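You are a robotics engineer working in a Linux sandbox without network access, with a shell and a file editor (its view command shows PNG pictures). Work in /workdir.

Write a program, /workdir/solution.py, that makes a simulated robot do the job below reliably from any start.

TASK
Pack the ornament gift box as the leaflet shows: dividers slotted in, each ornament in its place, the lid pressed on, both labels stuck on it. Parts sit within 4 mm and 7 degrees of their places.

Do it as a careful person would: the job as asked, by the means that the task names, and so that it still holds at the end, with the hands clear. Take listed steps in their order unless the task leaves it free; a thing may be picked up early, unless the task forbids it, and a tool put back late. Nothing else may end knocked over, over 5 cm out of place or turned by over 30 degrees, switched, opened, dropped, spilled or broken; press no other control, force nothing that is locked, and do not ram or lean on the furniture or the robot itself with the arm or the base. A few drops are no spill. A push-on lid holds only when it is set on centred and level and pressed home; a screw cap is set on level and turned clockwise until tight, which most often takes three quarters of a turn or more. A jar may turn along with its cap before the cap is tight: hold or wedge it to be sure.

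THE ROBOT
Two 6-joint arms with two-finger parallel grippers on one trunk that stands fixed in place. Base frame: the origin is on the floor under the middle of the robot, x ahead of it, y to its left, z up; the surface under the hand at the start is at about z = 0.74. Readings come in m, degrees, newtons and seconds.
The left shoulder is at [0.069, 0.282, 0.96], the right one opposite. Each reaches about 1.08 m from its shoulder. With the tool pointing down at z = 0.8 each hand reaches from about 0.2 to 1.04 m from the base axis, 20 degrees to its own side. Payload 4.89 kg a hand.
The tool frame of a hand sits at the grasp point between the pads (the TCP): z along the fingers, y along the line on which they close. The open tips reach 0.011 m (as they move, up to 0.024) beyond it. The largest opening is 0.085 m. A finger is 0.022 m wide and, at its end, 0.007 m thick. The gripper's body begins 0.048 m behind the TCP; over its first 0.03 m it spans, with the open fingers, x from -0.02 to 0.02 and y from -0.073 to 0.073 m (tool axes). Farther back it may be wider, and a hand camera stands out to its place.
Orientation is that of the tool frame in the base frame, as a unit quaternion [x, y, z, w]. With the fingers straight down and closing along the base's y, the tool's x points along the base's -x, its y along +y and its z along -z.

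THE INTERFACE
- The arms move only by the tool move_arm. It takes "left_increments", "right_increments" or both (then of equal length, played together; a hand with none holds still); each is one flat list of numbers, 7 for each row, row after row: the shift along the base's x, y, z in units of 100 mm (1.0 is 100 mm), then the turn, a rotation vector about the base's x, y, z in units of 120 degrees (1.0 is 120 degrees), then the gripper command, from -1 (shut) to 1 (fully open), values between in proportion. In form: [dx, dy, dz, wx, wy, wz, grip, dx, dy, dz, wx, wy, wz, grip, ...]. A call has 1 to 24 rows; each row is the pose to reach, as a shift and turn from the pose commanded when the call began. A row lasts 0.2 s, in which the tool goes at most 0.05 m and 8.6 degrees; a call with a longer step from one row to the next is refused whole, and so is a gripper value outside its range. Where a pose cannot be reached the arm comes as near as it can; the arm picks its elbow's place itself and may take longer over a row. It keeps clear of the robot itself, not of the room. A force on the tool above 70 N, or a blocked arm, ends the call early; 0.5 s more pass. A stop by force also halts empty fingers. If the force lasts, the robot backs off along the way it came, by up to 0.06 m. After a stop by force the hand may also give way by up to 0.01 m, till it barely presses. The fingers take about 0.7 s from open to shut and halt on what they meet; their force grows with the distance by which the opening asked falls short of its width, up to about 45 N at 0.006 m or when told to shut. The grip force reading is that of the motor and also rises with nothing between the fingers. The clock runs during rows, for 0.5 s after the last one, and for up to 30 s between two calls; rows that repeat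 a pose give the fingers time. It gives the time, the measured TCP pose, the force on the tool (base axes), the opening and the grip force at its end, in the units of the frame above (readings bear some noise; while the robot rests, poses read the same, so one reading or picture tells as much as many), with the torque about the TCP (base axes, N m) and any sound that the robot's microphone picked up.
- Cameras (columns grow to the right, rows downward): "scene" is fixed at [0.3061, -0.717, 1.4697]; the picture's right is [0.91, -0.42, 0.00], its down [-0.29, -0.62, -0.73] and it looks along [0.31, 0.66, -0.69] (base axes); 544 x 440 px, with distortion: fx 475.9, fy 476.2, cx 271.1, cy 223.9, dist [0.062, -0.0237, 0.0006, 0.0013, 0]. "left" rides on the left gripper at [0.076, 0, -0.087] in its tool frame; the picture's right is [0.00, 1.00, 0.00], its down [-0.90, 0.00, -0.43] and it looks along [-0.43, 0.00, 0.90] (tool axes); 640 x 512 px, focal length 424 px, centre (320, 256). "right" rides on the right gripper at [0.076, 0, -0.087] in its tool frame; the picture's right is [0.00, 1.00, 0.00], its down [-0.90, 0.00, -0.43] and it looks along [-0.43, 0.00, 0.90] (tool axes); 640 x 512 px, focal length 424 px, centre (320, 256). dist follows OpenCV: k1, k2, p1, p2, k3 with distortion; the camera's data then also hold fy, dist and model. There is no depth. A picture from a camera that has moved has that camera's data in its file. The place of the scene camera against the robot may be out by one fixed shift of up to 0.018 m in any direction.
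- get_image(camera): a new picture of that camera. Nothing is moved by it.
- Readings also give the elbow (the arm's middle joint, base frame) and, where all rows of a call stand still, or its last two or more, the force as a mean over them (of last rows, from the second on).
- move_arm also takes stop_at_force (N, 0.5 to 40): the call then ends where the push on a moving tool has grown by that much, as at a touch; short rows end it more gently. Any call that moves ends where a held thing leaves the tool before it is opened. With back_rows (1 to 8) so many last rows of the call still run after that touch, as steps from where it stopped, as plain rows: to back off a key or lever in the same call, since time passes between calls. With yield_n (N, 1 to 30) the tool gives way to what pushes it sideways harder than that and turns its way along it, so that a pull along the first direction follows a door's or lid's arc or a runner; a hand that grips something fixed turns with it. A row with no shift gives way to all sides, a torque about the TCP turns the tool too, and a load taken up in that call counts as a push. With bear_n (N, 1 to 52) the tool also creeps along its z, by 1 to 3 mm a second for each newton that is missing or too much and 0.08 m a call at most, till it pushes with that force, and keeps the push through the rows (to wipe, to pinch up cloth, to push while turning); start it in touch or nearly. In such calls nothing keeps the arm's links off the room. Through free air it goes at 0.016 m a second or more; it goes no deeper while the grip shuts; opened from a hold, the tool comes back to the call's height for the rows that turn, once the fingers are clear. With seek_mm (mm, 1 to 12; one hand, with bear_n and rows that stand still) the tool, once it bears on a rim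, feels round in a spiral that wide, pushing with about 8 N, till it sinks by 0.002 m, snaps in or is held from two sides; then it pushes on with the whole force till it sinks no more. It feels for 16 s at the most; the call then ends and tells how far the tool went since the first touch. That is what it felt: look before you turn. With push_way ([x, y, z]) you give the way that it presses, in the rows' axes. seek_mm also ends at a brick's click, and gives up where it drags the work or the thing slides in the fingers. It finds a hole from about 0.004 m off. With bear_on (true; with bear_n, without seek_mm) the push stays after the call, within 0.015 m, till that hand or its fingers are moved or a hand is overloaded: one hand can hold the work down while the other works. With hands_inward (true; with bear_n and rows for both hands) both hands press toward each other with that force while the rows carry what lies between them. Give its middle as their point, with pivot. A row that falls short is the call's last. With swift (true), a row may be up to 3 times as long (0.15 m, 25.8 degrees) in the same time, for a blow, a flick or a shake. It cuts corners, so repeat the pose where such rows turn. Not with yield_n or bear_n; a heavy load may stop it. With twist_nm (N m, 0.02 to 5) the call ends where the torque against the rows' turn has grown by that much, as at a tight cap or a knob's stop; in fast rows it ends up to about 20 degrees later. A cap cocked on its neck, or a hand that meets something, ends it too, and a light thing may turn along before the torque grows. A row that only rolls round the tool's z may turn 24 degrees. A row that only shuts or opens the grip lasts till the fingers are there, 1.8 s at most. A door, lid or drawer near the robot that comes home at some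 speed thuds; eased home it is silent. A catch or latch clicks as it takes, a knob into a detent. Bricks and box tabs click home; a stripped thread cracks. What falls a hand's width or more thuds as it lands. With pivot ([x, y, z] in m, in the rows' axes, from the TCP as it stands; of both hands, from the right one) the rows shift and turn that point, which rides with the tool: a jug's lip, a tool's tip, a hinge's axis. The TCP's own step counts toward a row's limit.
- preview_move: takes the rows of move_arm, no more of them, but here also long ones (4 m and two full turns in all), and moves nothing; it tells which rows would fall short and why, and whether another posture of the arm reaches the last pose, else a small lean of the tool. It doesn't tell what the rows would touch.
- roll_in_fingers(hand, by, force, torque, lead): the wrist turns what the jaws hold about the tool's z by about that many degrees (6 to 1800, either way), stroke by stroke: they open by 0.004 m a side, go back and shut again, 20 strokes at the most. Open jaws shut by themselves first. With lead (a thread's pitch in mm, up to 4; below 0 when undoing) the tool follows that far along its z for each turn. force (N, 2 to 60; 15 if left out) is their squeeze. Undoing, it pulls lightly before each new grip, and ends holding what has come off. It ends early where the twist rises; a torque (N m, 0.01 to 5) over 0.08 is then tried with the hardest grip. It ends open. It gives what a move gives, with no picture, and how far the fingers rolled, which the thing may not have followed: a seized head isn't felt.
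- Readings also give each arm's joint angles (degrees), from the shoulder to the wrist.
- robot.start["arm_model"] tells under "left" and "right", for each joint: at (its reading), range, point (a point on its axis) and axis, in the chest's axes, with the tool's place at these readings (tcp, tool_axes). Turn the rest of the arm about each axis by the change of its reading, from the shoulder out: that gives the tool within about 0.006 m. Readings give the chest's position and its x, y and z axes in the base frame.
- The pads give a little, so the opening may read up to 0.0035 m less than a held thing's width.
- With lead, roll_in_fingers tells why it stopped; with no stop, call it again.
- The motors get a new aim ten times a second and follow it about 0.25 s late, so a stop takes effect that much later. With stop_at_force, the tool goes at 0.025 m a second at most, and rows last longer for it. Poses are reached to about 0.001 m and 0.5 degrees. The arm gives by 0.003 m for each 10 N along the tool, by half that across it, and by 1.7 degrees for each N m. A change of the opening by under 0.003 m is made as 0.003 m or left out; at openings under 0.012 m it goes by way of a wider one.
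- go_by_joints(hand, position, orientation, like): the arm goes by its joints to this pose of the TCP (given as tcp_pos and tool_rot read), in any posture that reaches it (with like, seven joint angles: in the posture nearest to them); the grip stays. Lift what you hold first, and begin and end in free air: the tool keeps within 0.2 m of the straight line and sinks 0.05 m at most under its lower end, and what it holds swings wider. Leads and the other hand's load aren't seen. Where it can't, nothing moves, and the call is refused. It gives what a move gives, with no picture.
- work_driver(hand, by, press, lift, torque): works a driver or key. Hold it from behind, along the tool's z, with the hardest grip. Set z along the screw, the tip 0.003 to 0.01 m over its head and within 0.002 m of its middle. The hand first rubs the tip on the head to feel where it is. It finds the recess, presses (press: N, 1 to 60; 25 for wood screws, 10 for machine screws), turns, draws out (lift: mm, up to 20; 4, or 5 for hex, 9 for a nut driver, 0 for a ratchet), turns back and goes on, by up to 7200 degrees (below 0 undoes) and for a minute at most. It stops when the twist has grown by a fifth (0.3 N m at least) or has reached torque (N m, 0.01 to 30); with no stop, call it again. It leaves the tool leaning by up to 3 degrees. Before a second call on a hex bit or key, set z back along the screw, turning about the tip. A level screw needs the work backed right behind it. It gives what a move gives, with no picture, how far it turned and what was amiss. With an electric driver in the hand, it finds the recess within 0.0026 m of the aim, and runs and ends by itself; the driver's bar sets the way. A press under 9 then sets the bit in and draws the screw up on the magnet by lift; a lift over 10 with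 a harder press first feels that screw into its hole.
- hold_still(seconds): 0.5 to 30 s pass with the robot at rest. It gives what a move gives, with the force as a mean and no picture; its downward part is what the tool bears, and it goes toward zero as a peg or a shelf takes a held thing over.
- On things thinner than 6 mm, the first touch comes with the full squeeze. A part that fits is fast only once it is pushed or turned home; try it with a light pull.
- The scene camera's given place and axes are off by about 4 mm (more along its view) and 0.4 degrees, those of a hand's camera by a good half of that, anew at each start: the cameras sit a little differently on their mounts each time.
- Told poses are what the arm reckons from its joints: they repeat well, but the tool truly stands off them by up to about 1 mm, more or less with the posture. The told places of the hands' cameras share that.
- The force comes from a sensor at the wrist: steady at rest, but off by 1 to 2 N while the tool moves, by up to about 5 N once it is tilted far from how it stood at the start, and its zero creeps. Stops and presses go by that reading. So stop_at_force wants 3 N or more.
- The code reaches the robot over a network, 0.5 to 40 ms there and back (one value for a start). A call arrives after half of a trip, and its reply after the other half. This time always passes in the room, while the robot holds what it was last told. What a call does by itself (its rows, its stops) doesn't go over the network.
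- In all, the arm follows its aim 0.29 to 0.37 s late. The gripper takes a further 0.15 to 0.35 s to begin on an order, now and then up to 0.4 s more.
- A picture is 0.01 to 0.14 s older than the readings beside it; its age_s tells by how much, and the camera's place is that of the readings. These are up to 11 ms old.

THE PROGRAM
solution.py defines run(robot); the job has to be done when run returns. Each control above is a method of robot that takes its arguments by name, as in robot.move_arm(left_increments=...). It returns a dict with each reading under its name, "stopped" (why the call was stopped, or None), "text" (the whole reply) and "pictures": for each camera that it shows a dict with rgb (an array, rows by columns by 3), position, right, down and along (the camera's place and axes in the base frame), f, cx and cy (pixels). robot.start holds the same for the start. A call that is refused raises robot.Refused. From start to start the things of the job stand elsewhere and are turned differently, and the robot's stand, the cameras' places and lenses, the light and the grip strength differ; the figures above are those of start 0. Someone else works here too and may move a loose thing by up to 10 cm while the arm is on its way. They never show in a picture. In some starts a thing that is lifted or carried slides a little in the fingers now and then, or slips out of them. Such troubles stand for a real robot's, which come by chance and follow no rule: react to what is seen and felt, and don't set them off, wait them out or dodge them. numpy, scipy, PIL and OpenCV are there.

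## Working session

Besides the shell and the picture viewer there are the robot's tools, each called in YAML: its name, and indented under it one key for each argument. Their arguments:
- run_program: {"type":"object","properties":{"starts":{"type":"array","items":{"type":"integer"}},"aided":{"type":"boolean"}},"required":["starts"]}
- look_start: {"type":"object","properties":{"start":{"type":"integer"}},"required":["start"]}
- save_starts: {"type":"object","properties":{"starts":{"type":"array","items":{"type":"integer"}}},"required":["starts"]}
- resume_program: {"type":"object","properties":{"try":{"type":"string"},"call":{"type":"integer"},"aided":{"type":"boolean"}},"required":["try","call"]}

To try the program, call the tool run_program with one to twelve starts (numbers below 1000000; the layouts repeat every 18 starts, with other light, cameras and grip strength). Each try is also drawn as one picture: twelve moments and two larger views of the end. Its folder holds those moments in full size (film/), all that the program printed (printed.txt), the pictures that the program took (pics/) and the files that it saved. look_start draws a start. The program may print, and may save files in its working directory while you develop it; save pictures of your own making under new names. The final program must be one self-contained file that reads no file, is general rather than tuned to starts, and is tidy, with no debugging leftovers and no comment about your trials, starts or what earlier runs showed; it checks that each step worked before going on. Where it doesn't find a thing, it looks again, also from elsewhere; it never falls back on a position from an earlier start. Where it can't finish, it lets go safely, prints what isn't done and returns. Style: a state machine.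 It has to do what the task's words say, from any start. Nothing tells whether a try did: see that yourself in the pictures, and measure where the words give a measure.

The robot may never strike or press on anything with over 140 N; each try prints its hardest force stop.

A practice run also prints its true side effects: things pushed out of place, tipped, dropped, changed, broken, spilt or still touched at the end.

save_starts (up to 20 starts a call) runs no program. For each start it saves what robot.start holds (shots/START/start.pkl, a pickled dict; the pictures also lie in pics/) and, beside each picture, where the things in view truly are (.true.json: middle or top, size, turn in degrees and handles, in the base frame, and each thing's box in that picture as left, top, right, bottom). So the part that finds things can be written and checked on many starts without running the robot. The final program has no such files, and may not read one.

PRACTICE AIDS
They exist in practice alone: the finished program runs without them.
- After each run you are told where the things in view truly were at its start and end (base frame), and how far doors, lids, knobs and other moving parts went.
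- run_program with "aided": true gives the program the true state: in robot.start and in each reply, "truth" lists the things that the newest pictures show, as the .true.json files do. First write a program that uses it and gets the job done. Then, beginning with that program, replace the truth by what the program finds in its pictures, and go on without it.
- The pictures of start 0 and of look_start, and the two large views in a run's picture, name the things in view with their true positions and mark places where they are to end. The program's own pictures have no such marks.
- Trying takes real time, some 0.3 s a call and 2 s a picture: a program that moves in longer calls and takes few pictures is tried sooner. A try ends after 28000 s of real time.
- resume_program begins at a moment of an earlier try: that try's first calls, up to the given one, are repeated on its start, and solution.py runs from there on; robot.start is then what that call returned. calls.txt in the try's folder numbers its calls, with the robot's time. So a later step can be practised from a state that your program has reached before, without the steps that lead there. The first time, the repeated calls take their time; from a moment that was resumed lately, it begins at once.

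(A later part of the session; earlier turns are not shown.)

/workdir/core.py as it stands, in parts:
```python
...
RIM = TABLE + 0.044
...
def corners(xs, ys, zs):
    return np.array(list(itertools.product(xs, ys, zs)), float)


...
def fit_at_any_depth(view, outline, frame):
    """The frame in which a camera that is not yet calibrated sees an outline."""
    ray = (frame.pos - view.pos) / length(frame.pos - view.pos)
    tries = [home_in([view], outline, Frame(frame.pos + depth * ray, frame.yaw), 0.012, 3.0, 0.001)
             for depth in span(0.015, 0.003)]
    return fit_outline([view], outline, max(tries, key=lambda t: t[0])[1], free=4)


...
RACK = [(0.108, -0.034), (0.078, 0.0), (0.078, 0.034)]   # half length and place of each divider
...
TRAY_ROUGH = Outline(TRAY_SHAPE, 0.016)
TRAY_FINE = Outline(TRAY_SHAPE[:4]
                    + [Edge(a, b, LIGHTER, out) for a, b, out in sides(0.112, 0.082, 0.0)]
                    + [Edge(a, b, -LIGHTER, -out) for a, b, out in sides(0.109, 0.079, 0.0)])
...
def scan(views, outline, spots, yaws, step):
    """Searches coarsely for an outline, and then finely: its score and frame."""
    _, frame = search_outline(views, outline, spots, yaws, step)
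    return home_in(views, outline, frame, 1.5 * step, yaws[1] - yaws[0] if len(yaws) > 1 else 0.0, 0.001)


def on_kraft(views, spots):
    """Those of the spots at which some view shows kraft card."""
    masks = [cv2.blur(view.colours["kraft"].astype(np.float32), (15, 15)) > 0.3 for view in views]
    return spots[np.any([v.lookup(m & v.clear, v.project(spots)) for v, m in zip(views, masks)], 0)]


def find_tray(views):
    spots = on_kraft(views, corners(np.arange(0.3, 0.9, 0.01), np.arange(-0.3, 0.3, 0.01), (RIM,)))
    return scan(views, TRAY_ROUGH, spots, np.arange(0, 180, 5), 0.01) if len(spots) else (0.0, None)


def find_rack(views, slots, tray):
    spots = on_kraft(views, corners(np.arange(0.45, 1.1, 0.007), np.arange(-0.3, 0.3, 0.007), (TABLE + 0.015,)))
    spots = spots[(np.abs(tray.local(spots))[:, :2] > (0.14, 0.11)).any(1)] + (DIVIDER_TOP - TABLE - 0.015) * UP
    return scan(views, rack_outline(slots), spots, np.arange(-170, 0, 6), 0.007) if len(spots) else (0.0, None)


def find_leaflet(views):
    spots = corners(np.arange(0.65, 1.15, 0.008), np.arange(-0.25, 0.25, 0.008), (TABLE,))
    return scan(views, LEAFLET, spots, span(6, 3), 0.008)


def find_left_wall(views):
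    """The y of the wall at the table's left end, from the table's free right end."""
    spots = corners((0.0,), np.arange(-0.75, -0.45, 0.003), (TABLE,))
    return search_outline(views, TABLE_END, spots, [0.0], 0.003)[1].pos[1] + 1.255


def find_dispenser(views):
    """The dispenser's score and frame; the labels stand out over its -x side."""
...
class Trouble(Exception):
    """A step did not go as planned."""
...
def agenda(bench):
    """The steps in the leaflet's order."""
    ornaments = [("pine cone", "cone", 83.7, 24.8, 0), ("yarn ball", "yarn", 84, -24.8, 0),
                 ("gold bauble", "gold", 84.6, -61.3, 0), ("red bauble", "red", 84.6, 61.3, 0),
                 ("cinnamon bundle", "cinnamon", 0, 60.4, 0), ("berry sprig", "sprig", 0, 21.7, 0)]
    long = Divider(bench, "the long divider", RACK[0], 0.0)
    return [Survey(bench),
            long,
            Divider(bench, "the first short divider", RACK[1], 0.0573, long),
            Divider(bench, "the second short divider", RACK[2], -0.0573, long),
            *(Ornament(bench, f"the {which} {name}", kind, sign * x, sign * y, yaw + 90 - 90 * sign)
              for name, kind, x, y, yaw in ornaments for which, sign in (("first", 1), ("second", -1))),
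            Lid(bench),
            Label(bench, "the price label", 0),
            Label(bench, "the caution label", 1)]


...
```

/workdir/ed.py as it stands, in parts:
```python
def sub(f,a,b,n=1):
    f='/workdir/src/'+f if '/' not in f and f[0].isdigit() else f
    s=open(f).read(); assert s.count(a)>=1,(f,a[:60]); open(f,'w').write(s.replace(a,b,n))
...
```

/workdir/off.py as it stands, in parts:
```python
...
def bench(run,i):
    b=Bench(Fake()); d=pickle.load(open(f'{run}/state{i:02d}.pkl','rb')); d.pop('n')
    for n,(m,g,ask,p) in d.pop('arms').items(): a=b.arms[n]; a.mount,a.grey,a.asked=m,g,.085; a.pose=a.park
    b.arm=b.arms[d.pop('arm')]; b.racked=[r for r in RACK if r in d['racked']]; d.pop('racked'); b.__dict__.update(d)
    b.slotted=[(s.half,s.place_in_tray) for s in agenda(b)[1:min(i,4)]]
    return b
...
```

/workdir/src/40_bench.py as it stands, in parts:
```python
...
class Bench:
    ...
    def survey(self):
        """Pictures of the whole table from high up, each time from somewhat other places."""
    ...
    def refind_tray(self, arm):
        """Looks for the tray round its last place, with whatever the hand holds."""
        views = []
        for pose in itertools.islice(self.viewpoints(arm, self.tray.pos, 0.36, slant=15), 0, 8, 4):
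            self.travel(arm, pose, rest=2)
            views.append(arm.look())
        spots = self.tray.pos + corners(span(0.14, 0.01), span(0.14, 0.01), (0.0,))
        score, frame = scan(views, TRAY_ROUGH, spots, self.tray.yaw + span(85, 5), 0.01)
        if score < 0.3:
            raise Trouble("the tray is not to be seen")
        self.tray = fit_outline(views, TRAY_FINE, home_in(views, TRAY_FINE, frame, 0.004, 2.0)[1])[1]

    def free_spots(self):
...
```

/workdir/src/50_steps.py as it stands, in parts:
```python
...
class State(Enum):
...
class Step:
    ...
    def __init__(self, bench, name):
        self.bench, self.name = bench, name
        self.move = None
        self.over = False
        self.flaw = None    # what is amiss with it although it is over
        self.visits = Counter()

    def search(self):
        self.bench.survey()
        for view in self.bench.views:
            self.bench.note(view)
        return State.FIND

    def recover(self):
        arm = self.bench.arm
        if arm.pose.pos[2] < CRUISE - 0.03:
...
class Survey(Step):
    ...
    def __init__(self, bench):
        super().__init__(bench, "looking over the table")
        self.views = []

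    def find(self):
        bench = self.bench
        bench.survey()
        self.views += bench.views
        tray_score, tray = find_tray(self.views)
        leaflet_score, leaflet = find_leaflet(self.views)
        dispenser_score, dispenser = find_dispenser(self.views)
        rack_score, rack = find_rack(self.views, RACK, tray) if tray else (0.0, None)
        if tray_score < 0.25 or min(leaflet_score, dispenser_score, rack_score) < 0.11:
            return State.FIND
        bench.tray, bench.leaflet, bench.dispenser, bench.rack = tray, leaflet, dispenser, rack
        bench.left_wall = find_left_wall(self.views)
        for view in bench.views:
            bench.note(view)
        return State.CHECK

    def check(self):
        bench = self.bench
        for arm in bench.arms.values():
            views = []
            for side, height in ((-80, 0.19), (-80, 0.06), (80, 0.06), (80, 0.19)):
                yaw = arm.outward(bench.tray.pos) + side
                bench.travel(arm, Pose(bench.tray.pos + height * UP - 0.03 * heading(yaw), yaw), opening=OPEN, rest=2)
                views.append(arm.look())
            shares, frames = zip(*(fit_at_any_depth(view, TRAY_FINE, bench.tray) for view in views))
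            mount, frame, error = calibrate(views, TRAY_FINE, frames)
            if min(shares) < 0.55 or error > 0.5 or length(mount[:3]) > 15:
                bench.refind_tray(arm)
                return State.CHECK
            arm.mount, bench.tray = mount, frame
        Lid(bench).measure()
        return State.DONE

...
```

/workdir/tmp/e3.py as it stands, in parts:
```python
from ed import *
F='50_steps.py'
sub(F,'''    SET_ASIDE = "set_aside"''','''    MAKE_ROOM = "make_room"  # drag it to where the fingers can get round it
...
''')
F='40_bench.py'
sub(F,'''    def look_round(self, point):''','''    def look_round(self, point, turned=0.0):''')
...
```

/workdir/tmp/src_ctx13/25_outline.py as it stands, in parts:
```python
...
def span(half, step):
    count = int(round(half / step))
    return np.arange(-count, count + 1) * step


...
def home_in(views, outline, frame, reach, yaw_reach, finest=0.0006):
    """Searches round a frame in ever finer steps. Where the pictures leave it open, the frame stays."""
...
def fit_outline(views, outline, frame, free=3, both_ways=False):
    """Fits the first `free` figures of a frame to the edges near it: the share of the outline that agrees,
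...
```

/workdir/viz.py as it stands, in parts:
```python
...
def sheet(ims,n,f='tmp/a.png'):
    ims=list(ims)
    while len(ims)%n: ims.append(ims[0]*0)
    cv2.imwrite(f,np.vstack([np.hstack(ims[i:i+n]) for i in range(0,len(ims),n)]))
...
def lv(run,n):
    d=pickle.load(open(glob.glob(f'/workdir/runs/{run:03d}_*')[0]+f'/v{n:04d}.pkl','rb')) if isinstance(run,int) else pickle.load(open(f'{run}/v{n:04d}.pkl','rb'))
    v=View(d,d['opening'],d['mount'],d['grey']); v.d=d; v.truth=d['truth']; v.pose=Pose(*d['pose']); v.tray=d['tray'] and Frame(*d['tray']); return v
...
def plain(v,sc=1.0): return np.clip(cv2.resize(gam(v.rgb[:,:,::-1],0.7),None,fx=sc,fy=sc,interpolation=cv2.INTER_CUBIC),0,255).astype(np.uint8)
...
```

View /workdir/tmp/a.png

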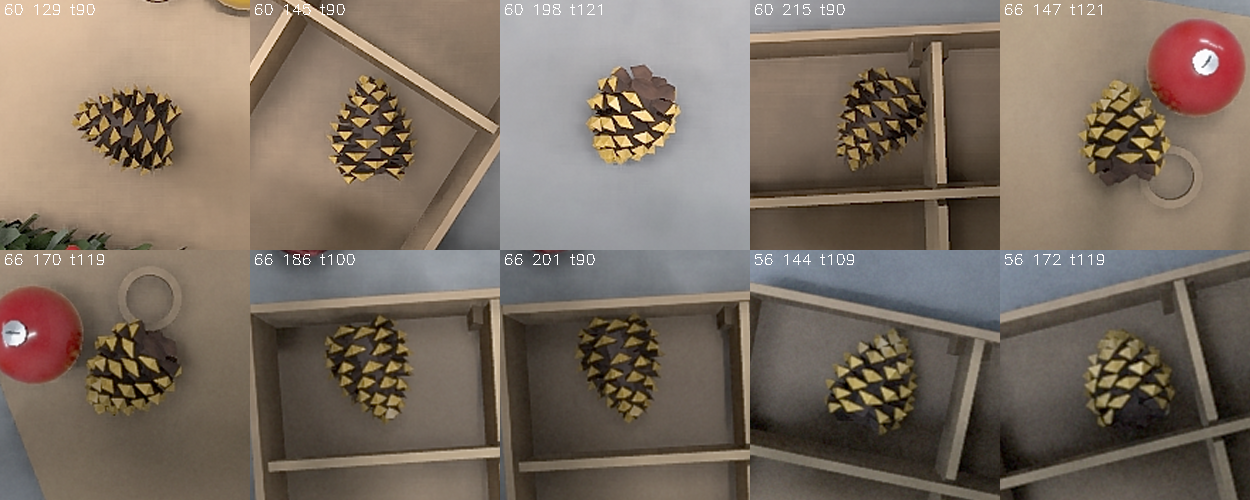

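View /workdir/tmp/a.png

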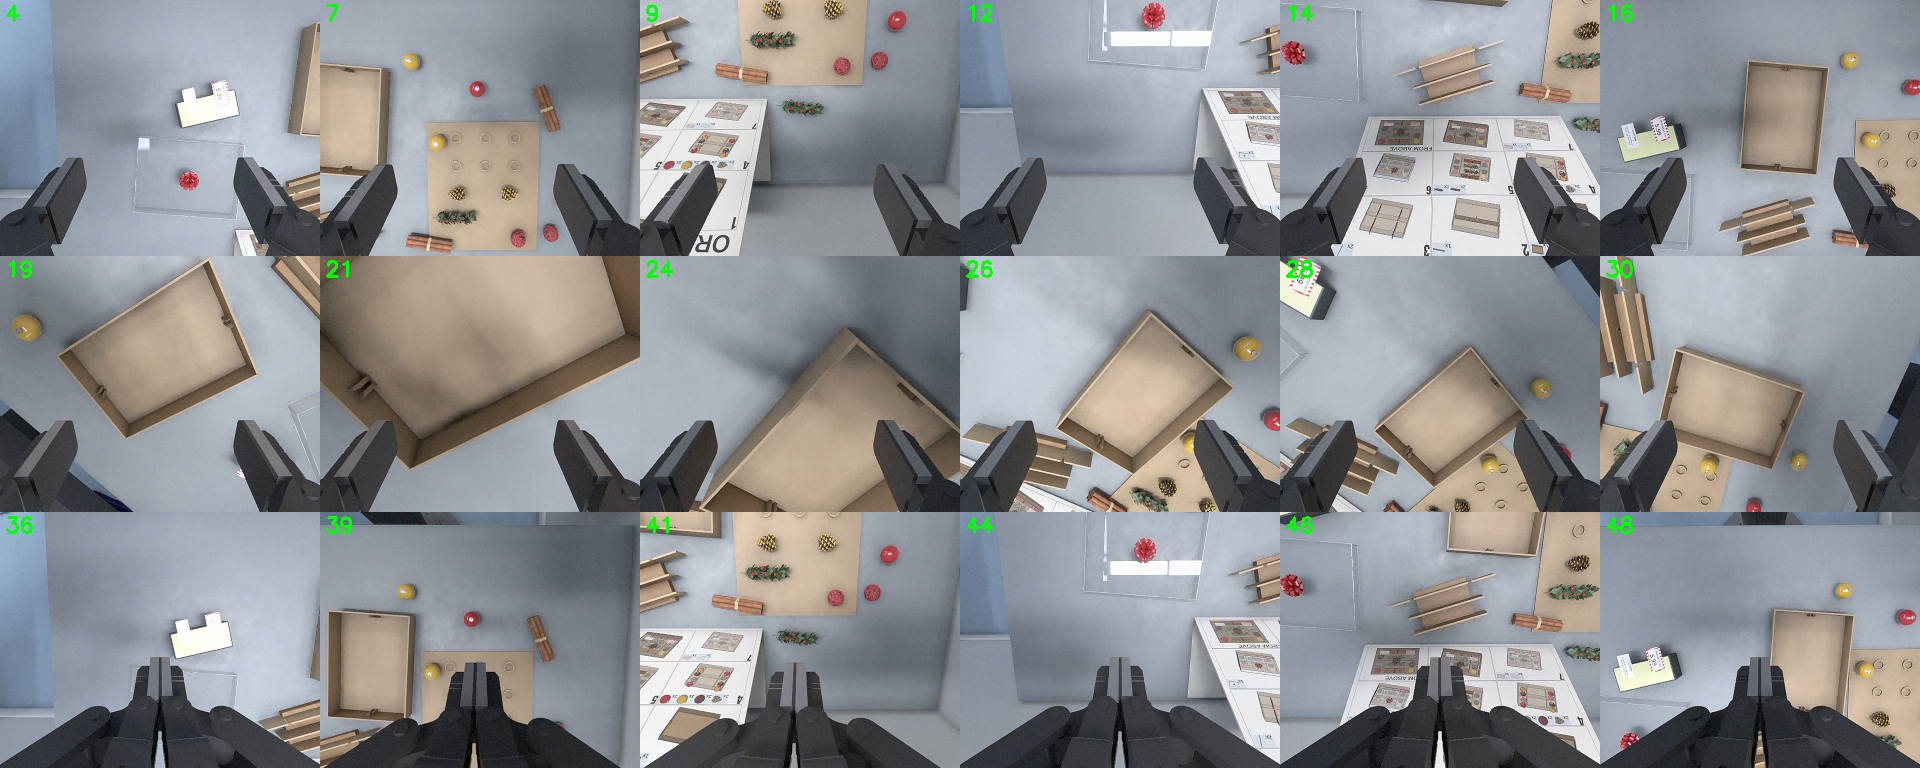

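```bash
cd /workdir && cat src/25_outline.py && cat > tmp/t1.py <<'EOF'
from viz import *
R='runs/088_start20'
vs=[lv(R,n) for n in (28,30)]
tray=vs[0].tray
spots = tray.pos + corners(span(0.14, 0.01), span(0.14, 0.01), (0.0,))
score, frame = scan(vs, TRAY_ROUGH, spots, tray.yaw + span(85, 5), 0.01)
print(score,frame, fit_outline(vs, TRAY_FINE, home_in(vs, TRAY_FINE, frame, 0.004, 2.0)[1]))
for ns in ((4,7,9,12,14,16),(36,39,41,44,46,48),(55,58,60,63,65,67),(74,77,79,82,84,86)):
    vs=[lv(R,n) for n in ns]
    g=lv(R,19).grey
    for v in vs: v.grey=g if v.d['grey'] is None else v.grey
    s,f=find_tray(vs); print(ns,s,f,fit_outline(vs, TRAY_FINE, home_in(vs, TRAY_FINE, f, 0.004, 2.0)[1])[0],'rack',find_rack(vs,RACK,f)[0],find_leaflet(vs)[0],find_dispenser(vs)[0])
EOF
python3 - < tmp/t1.py
```

```text
# ------------------------------------------------------------------ fitting outlines

WARMER = np.array([1.0, 0.0, -1.0])
LIGHTER = np.array([0.33, 0.34, 0.33])
REDDER = np.array([1.0, 0.0, 0.0])
BLUISH = np.array([-1.0, 0.0, 2.0])


@dataclass
class Edge:
    """A straight edge. Seen from above, its left side exceeds its right side in `cue`.
    With `facing`, it shows only to a camera that stands on that side of it."""
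    start: tuple
    end: tuple
    cue: np.ndarray
    facing: tuple = (0.0, 0.0, 0.0)


class Outline:
    """The edges of a thing, as points along them in the thing's own frame."""

    def __init__(self, edges, spacing=0.005):
        rows = []
        for edge in edges:
            start, run = np.array(edge.start, float), np.subtract(edge.end, edge.start)
            count = max(2, int(length(run) / spacing))
            rows += [np.r_[start + run * (k + 0.5) / count, run / length(run), edge.cue, edge.facing]
                     for k in range(count)]
        self.points, self.tangents, self.cues, self.facing = np.hsplit(np.array(rows), 4)

    def in_view(self, view, spots, axes):
        """For the thing at each spot: pixels, leftward normals and what can be seen."""
        points = np.asarray(spots)[..., None, :] + self.points @ axes.T
        pixels = view.project(points)
        along = view.project(points + MM * self.tangents @ axes.T) - pixels
        along /= np.linalg.norm(along, axis=-1, keepdims=True) + 1e-9
        shown = ((view.pos - points) * (self.facing @ axes.T)).sum(-1) >= 0
        return pixels, along[..., ::-1] * [1, -1], shown, shown & view.sees(points)

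    def contrast(self, colours_at, width, scale):
        """How plainly the edges show, given the colours at a distance in pixels across them."""
        left, right = colours_at(width), colours_at(-width)
        return ((left - right) * self.cues).sum(-1) / (20 + (left + right).mean(-1) / 2)

    def score(self, views, spots, axes, step):
        """How well it shows at each spot, to within a step."""
        total, weight = 0.0, 0.0
        for view in views:
            pixels, normals, shown, seen = self.in_view(view, spots, axes)
            scale = view.f / length(spots.mean(0) - view.pos)
            contrast = self.contrast(lambda k: view.sample(view.smooth, pixels + k * normals),
                                     max(1.5, step * scale), scale)
            total = total + (contrast / (np.abs(contrast) + 0.15) * seen).sum(1)
            weight = weight + 0.3 * shown.sum(1) + 0.7 * seen.sum(1)
        return total / np.maximum(weight, 1)

    def shows(self, views, frame, step):
        return self.score(views, frame.pos[None], frame.axes, step)[0]


class Lines(Outline):
    """An outline of thin white lines, as on clear plastic. Card has too little blue to pass for them."""

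    def contrast(self, colours_at, width, scale):
        middle, left, right = (colours_at(k * max(2.0, 0.0016 * scale)) @ BLUISH for k in (0, 1, -1))
        return 3 * (middle - np.maximum(left, right)) / (20 + np.abs(middle))


class Creases(Outline):
    """An outline whose edges may be lighter on either side, as card is against card."""

    @staticmethod
    def contrast(colours_at, width, scale):
        left, right = colours_at(width), colours_at(-width)
        return 3 * np.maximum(np.abs(left - right).max(-1) / (20 + (left + right).mean(-1) / 2) - 0.025, 0)


def sides(half_x, half_y, z, middle=(0.0, 0.0)):
    """Start, end and outward direction of a level rectangle's sides, anticlockwise."""
    ring = np.array([(-1, -1), (1, -1), (1, 1), (-1, 1), (-1, -1)]) * [half_x, half_y] + middle
    outward = np.array([(0, -1, 0), (1, 0, 0), (0, 1, 0), (-1, 0, 0)], float)
    return [((*a, z), (*b, z), out) for a, b, out in zip(ring, ring[1:], outward)]


def span(half, step):
    count = int(round(half / step))
    return np.arange(-count, count + 1) * step


def search_outline(views, outline, spots, yaws, step, handicap=0.0):
    """The score and frame, out of these spots and yaws, at which the outline shows best."""
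    best = (-np.inf, None)
    for yaw in yaws:
        score = outline.score(views, spots, spin(yaw), step) - handicap
        if score.max() > best[0]:
            best = (float(score.max()), Frame(spots[score.argmax()], float(yaw)))
    return best


def home_in(views, outline, frame, reach, yaw_reach, finest=0.0006):
    """Searches round a frame in ever finer steps. Where the pictures leave it open, the frame stays."""
    radius = np.linalg.norm(outline.points[:, :2], axis=1).max()
    start, pull = frame.pos, 0.04 / reach
    while True:
        step = max(reach / 6, finest)
        yaw_step = np.degrees(step / radius)
        spots = frame.pos + corners(span(reach, step), span(reach, step), (0.0,))
        score, frame = search_outline(views, outline, spots, frame.yaw + span(yaw_reach, yaw_step), step,
                                      pull * np.linalg.norm(spots - start, axis=1))
        if step <= finest:
            return score, frame
        reach, yaw_reach = 2 * step, min(2 * yaw_step, yaw_reach)


def measure_edges(view, outline, frame, window=2.5):
    """The nearest edge at each point of an outline: indices, pixels and normals."""
    pixels, normals, _, seen = outline.in_view(view, frame.pos, frame.axes)
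    steps = span(window, 0.25)
    grid = (pixels[:, None] + steps[:, None, None, None] * normals[:, None]
            + span(3, 1)[:, None] * (normals[:, None, ::-1] * [1, -1]))
    contrast = outline.contrast(lambda k: view.sample(view.smooth, grid + k * normals[:, None]).mean(2),
                                0.75, view.scale(frame.pos))
    peak = contrast.argmax(0)
    inner = np.clip(peak, 1, len(steps) - 2)
    before, top, after = (contrast[inner + k, np.arange(len(peak))] for k in (-1, 0, 1))
    offset = steps[inner] + 0.125 * (after - before) / (2 * top - before - after + 1e-6)
    good = seen & (peak == inner) & (top > 0.04)
    return np.flatnonzero(good), (pixels + offset[:, None] * normals)[good], normals[good]


def misfit(view, outline, frame, measured):
    index, pixels, normals = measured
    return ((view.project(frame.place(outline.points[index])) - pixels) * normals).sum(1)


def fit_outline(views, outline, frame, free=3, both_ways=False):
    """Fits the first `free` figures of a frame to the edges near it: the share of the outline that agrees,
    and the frame. With `both_ways` it is the share of the lengthwise edges or of the others, whichever is less."""
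    stiffness = np.array([0.05, 0.05, 0.05, 0.3, 0.05, 0.05])[:free]
    for _ in range(2):
        found = [measure_edges(view, outline, frame) for view in views]

        def errors(change):
            parts = [misfit(v, outline, frame.moved(change), m) for v, m in zip(views, found)]
            return np.concatenate(parts + [stiffness * change])

        result = least_squares(errors, np.zeros(free), loss="soft_l1", f_scale=0.3)
        frame = frame.moved(result.x)
    shown, seen = np.sum([outline.in_view(view, frame.pos, frame.axes)[2:] for view in views], 0)
    agreeing = np.concatenate([index for index, _, _ in found])[np.abs(result.fun[:-free]) < 0.8]
    lengthwise = np.abs(outline.tangents[:, 0]) > 0.5
    groups = (lengthwise, ~lengthwise) if both_ways else (lengthwise | ~lengthwise,)
    return min(group[agreeing].sum() / max(seen[group].sum(), shown[group].sum() / 2 / len(groups), 1)
               for group in groups), frame


def fit_at_any_depth(view, outline, frame):
    """The frame in which a camera that is not yet calibrated sees an outline."""
    ray = (frame.pos - view.pos) / length(frame.pos - view.pos)
    tries = [home_in([view], outline, Frame(frame.pos + depth * ray, frame.yaw), 0.012, 3.0, 0.001)
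             for depth in span(0.015, 0.003)]
    return fit_outline([view], outline, max(tries, key=lambda t: t[0])[1], free=4)


def calibrate(views, outline, frames):
    """A camera's error on its mount, from views of one thing and its rough frame in each."""
    frame, mount = Frame(at_height(frames[0].pos, RIM), frames[0].yaw), np.zeros(6)
    for _ in range(3):
        found = [measure_edges(v, outline, f) for v, f in zip(views, frames)]

        def errors(x):
            for view in views:
                view.remount(x[:6])
            parts = [misfit(v, outline, frame.moved(x[6:]), m) for v, m in zip(views, found)]
            return np.concatenate(parts + [np.repeat(x[:6] / [6, 6, 15, 0.6, 0.6, 0.6], 16)])

        result = least_squares(errors, np.r_[mount, 0, 0, 0], loss="soft_l1", f_scale=0.3)
        mount, frame = result.x[:6], frame.moved(result.x[6:])
        errors(np.r_[mount, 0, 0, 0])
        frames = [frame] * len(views)
    return mount, frame, float(np.median(np.abs(result.fun[:-96])))
0.2707379725477702 Frame(pos=array([0.499, 0.088, 0.784]), yaw=176.49509842560008, pitch=0.0, roll=0.0) (np.float64(0.41244239631336405), Frame(pos=array([0.5  , 0.086, 0.784]), yaw=np.float64(175.78552182228617), pitch=np.float64(0.0), roll=np.float64(0.0)))
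(4, 7, 9, 12, 14, 16) 0.3242371100858202 Frame(pos=array([0.458, 0.019, 0.784]), yaw=175.0, pitch=0.0, roll=0.0) 0.46514657980456026 rack 0.37539700368443274 0.25537774588812934 0.24390929478358045
(36, 39, 41, 44, 46, 48) 0.2566234458436737 Frame(pos=array([0.491, 0.085, 0.784]), yaw=175.64075646811432, pitch=0.0, roll=0.0) 0.27221438645980256 rack 0.3389275597679121 0.22851886327340423 0.24957084512805108
(55, 58, 60, 63, 65, 67) 0.24250052271711275 Frame(pos=array([0.491, 0.079, 0.784]), yaw=175.85434195748576, pitch=0.0, roll=0.0) 0.31331953071083507 rack 0.367624394745231 0.23698450861762616 0.27758911213759224
(74, 77, 79, 82, 84, 86) 0.22735915288300285 Frame(pos=array([0.492, 0.085, 0.784]), yaw=175.64075646811432, pitch=0.0, roll=0.0) 0.33126293995859213 rack 0.3115628666015624 0.2843064074923974 0.29303509730373356
```

```bash
cd /workdir && cat > tmp/t2.py <<'EOF'
from viz import *
import os,sys
from multiprocessing import Pool
def one(R):
    ns=sorted(int(f[-8:-4]) for f in glob.glob(R+'/v*.pkl'))[:14]
    if len(ns)<14 or ns[0]>5: return
    vs=[lv(R,n) for n in ns]
    if vs[6].d['grey'] is None: return
    sv=vs[:6]
    for k,v in enumerate(sv): v.grey=vs[6].grey if k in(1,2) else vs[10].grey
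    s,f=find_tray(sv)
    spots = on_kraft(sv, corners(np.arange(0.3, 0.9, 0.01), np.arange(-0.3, 0.3, 0.01), (RIM,)))
    far=spots[np.linalg.norm(spots-f.pos,axis=1)>.12]
    s2=scan(sv, TRAY_ROUGH, far, np.arange(0, 180, 5), 0.01)[0] if len(far) else 0
    sh=[fit_at_any_depth(v,TRAY_FINE,v.tray)[0] for v in vs[6:14]]
    return '%s tray %.2f false %.2f rack %.2f leaf %.2f disp %.2f shares %s'%(R[5:],s,s2,find_rack(sv,RACK,f)[0],find_leaflet(sv)[0],find_dispenser(sv)[0],np.round(sh,2))
Rs={}
for R in sorted(glob.glob('runs/08[4-8]_start*')): Rs[R.split('_')[1]]=R
with Pool(2) as p:
    for r in p.imap(one,list(Rs.values())):
        if r: print(r,flush=True)
EOF
OMP_NUM_THREADS=1 timeout 560 python3 tmp/t2.py
```

```text
084_start11 tray 0.32 false 0.16 rack 0.31 leaf 0.26 disp 0.32 shares [0.98 0.9  0.84 1.   0.99 1.   0.94 1.  ]
084_start14 tray 0.39 false 0.14 rack 0.27 leaf 0.29 disp 0.33 shares [0.98 0.93 1.   0.99 1.   0.8  0.93 1.  ]
084_start15 tray 0.39 false 0.14 rack 0.30 leaf 0.26 disp 0.29 shares [1.   1.   0.98 1.   0.97 0.97 0.9  0.99]
084_start16 tray 0.38 false 0.09 rack 0.33 leaf 0.34 disp 0.28 shares [1.   0.94 0.99 1.   0.98 0.97 0.99 0.99]
084_start5 tray 0.42 false 0.12 rack 0.24 leaf 0.16 disp 0.39 shares [0.99 0.95 0.99 1.   1.   0.95 0.99 0.99]
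084_start6 tray 0.41 false 0.16 rack 0.27 leaf 0.29 disp 0.33 shares [0.99 1.   0.98 1.   0.97 0.91 0.96 0.97]
084_start8 tray 0.37 false 0.18 rack 0.21 leaf 0.26 disp 0.28 shares [0.94 0.92 0.89 0.87 1.   0.97 0.9  0.99]
084_start9 tray 0.39 false 0.15 rack 0.30 leaf 0.27 disp 0.35 shares [0.99 0.97 0.95 0.99 0.98 0.9  0.96 0.97]
085_start34 tray 0.37 false 0.10 rack 0.35 leaf 0.28 disp 0.26 shares [1.   0.95 0.99 1.   0.99 0.97 1.   1.  ]
085_start35 tray 0.30 false 0.14 rack 0.17 leaf 0.23 disp 0.22 shares [1.   0.51 0.35 0.35 0.35 0.35 1.   0.97]
085_start36 tray 0.40 false 0.12 rack 0.27 leaf 0.37 disp 0.28 shares [0.99 0.97 0.77 0.98 0.95 0.76 0.88 0.96]
086_start37 tray 0.42 false 0.19 rack 0.29 leaf 0.28 disp 0.28 shares [0.99 0.96 0.89 0.95 0.99 0.86 0.95 1.  ]
085_start38 tray 0.32 false 0.14 rack 0.27 leaf 0.23 disp 0.26 shares [0.99 0.92 0.97 1.   0.99 1.   0.97 1.  ]
085_start39 tray 0.36 false 0.20 rack 0.34 leaf 0.27 disp 0.31 shares [1.   0.99 0.92 0.99 1.   0.96 1.   1.  ]
085_start40 tray 0.38 false 0.14 rack 0.26 leaf 0.27 disp 0.35 shares [0.99 0.99 0.94 0.99 1.   0.99 0.98 1.  ]
085_start41 tray 0.39 false 0.14 rack 0.24 leaf 0.24 disp 0.38 shares [1.   1.   0.95 1.   1.   0.91 0.95 0.99]
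085_start51 tray 0.39 false 0.13 rack 0.32 leaf 0.31 disp 0.30 shares [1.   0.96 0.97 1.   0.96 0.88 1.   0.99]
085_start52 tray 0.36 false 0.10 rack 0.36 leaf 0.32 disp 0.28 shares [1.   0.91 0.99 1.   0.99 0.99 1.   1.  ]
086_start42 tray 0.43 false 0.15 rack 0.28 leaf 0.27 disp 0.38 shares [0.99 0.89 0.98 1.   0.99 1.   0.9  0.98]
086_start43 tray 0.36 false 0.12 rack 0.21 leaf 0.25 disp 0.17 shares [0.98 0.82 0.85 1.   0.99 0.84 0.92 1.  ]
086_start44 tray 0.39 false 0.15 rack 0.28 leaf 0.24 disp 0.19 shares [0.98 0.92 0.96 1.   1.   0.95 0.98 1.  ]
086_start45 tray 0.35 false 0.15 rack 0.27 leaf 0.24 disp 0.32 shares [1.   0.9  0.99 1.   1.   0.92 0.98 0.97]
088_start46 tray 0.36 false 0.16 rack 0.23 leaf 0.28 disp 0.37 shares [1.   0.98 1.   1.   0.99 0.98 0.96 0.99]
086_start47 tray 0.32 false 0.12 rack 0.33 leaf 0.28 disp 0.32 shares [1.   0.97 1.   0.94 1.   1.   0.95 1.  ]
086_start48 tray 0.38 false 0.12 rack 0.31 leaf 0.30 disp 0.29 shares [0.92 0.93 0.96 0.98 0.97 0.98 0.99 0.99]
086_start49 tray 0.40 false 0.09 rack 0.28 leaf 0.27 disp 0.38 shares [0.97 0.97 0.87 1.   0.95 0.94 0.94 0.99]
086_start50 tray 0.32 false 0.13 rack 0.25 leaf 0.31 disp 0.26 shares [0.99 0.96 0.97 1.   1.   0.98 0.81 0.99]
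087_start55 tray 0.40 false 0.15 rack 0.23 leaf 0.24 disp 0.30 shares [0.98 0.74 0.93 0.99 0.99 0.87 0.98 1.  ]
```

```bash
cd /workdir && cat > tmp/e1.py <<'EOF'
from ed import *
sub('40_bench.py','''        if score < 0.3:
            raise Trouble("the tray is not to be seen")
        self.tray = fit_outline(views, TRAY_FINE, home_in(views, TRAY_FINE, frame, 0.004, 2.0)[1])[1]
''','''        share, frame = fit_outline(views, TRAY_FINE, home_in(views, TRAY_FINE, frame, 0.004, 2.0)[1])
        if score + share < 0.5:
            raise Trouble("the tray is not to be seen")
        self.tray = frame
''')
sub('50_steps.py','''        bench.survey()
        self.views += bench.views
        tray_score, tray = find_tray(self.views)
        leaflet_score, leaflet = find_leaflet(self.views)
        dispenser_score, dispenser = find_dispenser(self.views)
        rack_score, rack = find_rack(self.views, RACK, tray) if tray else (0.0, None)
        if tray_score < 0.25 or''','''        earlier = bench.views if self.visits[State.FIND] % 2 == 0 else []
        bench.survey()
        views = earlier + bench.views
        tray_score, tray = find_tray(views)
        leaflet_score, leaflet = find_leaflet(views)
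        dispenser_score, dispenser = find_dispenser(views)
        rack_score, rack = find_rack(views, RACK, tray) if tray else (0.0, None)
        if tray_score < 0.19 or''')
sub('50_steps.py','''        super().__init__(bench, "looking over the table")
        self.views = []
''','''        super().__init__(bench, "looking over the table")
''')
sub('50_steps.py','find_left_wall(self.views)','find_left_wall(views)')
sub('50_steps.py','min(shares) < 0.55 or','min(shares) < max(0.4, 0.6 - 0.05 * self.visits[State.CHECK]) or')
EOF
python3 tmp/e1.py && sh build.sh && cat > tmp/t1.py <<'EOF'
from viz import *
ims=[]
R='runs/088_start19'
ns=sorted(int(f[-8:-4]) for f in glob.glob(R+'/v*.pkl'))
print([n for n in ns if n>100])
for n in (133,134,135,136,143,145,147,149,183,185,187,189):
    n=min(ns,key=lambda k:abs(k-n))
    v=lv(R,n); im=plain(v,.75)
    print(n,[(np.round(x['centre'],3),x['yaw'],x['tilt']) for x in v.truth or [] if 'short div' in x['name']])
    cv2.putText(im,str(n),(5,20),0,.7,(0,255,0),2); ims.append(im)
sheet(ims,4)
EOF
python3 tmp/t1.py; awk '/first short divider make_room/{c++} c>=1' runs/088_start19/moves.txt | head -24
```

```text
[106, 108, 110, 112, 119, 122, 124, 127, 129, 131, 134, 136, 143, 145, 147, 149, 156, 158, 160, 162, 169, 171, 173, 175, 182, 184, 186, 189, 192, 198, 200, 202, 204, 207, 214, 216, 218, 220, 227, 229, 231, 234]
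134 [(array([ 0.889, -0.062,  0.758]), -100.0, 81), (array([ 0.908, -0.066,  0.764]), -100.0, 8)]
134 [(array([ 0.889, -0.062,  0.758]), -100.0, 81), (array([ 0.908, -0.066,  0.764]), -100.0, 8)]
134 [(array([ 0.889, -0.062,  0.758]), -100.0, 81), (array([ 0.908, -0.066,  0.764]), -100.0, 8)]
136 [(array([ 0.889, -0.062,  0.758]), -100.0, 81), (array([ 0.908, -0.066,  0.764]), -100.0, 8)]
143 [(array([ 0.884, -0.06 ,  0.757]), -100.0, 82), (array([ 0.904, -0.064,  0.764]), -100.0, 8)]
145 [(array([ 0.884, -0.06 ,  0.757]), -100.0, 82), (array([ 0.904, -0.064,  0.764]), -100.0, 8)]
147 [(array([ 0.884, -0.06 ,  0.757]), -100.0, 82), (array([ 0.904, -0.064,  0.764]), -100.0, 8)]
149 [(array([ 0.884, -0.06 ,  0.757]), -100.0, 82), (array([ 0.904, -0.064,  0.764]), -100.0, 8)]
182 [(array([ 0.87 , -0.047,  0.757]), -100.0, 82), (array([ 0.889, -0.052,  0.764]), -100.0, 8)]
184 [(array([ 0.87 , -0.047,  0.757]), -100.0, 82), (array([ 0.889, -0.052,  0.764]), -100.0, 8)]
186 [(array([ 0.87 , -0.047,  0.757]), -100.0, 82), (array([ 0.889, -0.052,  0.764]), -100.0, 8)]
189 [(array([ 0.87 , -0.047,  0.757]), -100.0, 82), (array([ 0.889, -0.052,  0.764]), -100.0, 8)]
-- the first short divider make_room
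137 l t364 [ 400.   349.7 1079.7] F [ 0.2 -1.   1. ] T [150.  20.   0.] w 84.7 rows 17 stop None 
138 r t369 [889.5 -61.7 809.7] F [-0.3  0.5  0.3] T [-50. -40.  10.] w 0.0 rows 21 stop None 
139 r t373 [889.2 -61.7 783. ] F [0.3 0.3 1.8] T [-60.  60.  20.] w 0.0 rows 16 stop 3 stopped in row 16 (right hand): the force on the tool change
140 r t378 [857.3 -46.6 778. ] F [ 1.7 -0.8  2.9] T [-90.  40.  10.] w 0.0 rows 20 stop None 
141 r t380 [856.5 -46.3 826. ] F [-0.1  0.5 -0.1] T [-70.   0. -10.] w 0.0 rows 7 stop None 
-- the first short divider find
142 r t382 [878.9 -25.2 969.1] F [0.  1.1 0.1] T [-170.    0.  -20.] w 85.2 rows 8 stop None 
144 r t385 [827.1 -10.2 961.3] F [0.  0.3 0.3] T [-40.   0. -10.] w 85.2 rows 13 stop None 
146 r t389 [823.6 -84.5 961.4] F [-0.1  0.6  0.2] T [-70.  10.   0.] w 85.2 rows 15 stop None 
148 r t394 [897.8 -61.4 969.2] F [0.8 0.2 0.2] T [  0. 130.  10.] w 85.2 rows 21 stop None 
-- the first short divider pick
-- the first short divider make_room
150 r t421 [873.5 -56.2 914.4] F [0.1 0.3 0.9] T [-10.  50.   0.] w 0.0 rows 22 stop None 
151 r t425 [886.1 -40.4 808.9] F [-0.3  0.5  0.4] T [-70. -40.   0.] w 0.0 rows 18 stop None 
152 r t429 [886.9 -40.9 782.9] F [-0.1  0.4  1.6] T [-60. -30.  10.] w 0.0 rows 16 stop 3 stopped in row 16 (right hand): the force on the tool change
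153 r t434 [850.3 -10.2 778. ] F [2.1 0.2 3.4] T [-30.  20. -10.] w 0.0 rows 22 stop None 
154 r t436 [849.7 -10.1 826.3] F [-0.3  0.6  0.2] T [-70. -40. -10.] w 0.0 rows 7 stop None 
-- the first short divider find
155 r t438 [870.   -6.8 968.8] F [0.1 0.7 0.1] T [-90.  10. -20.] w 84.7 rows 8 stop None 
157 r t441 [819.4  11.4 961.5] F [0.1 0.5 0.5] T [-50.  20.   0.] w 84.7 rows 13 stop None 
159 r t445 [820.2 -76.5 961.4] F [-0.2  0.6  0.3] T [-90. -10. -10.] w 84.7 rows 16 stop None 
161 r t449 [885.9 -44.3 969.4] F [0.1 0.  0.4] T [30. 40. 20.] w 84.7 rows 19 stop None 
-- the first short divider pick
```

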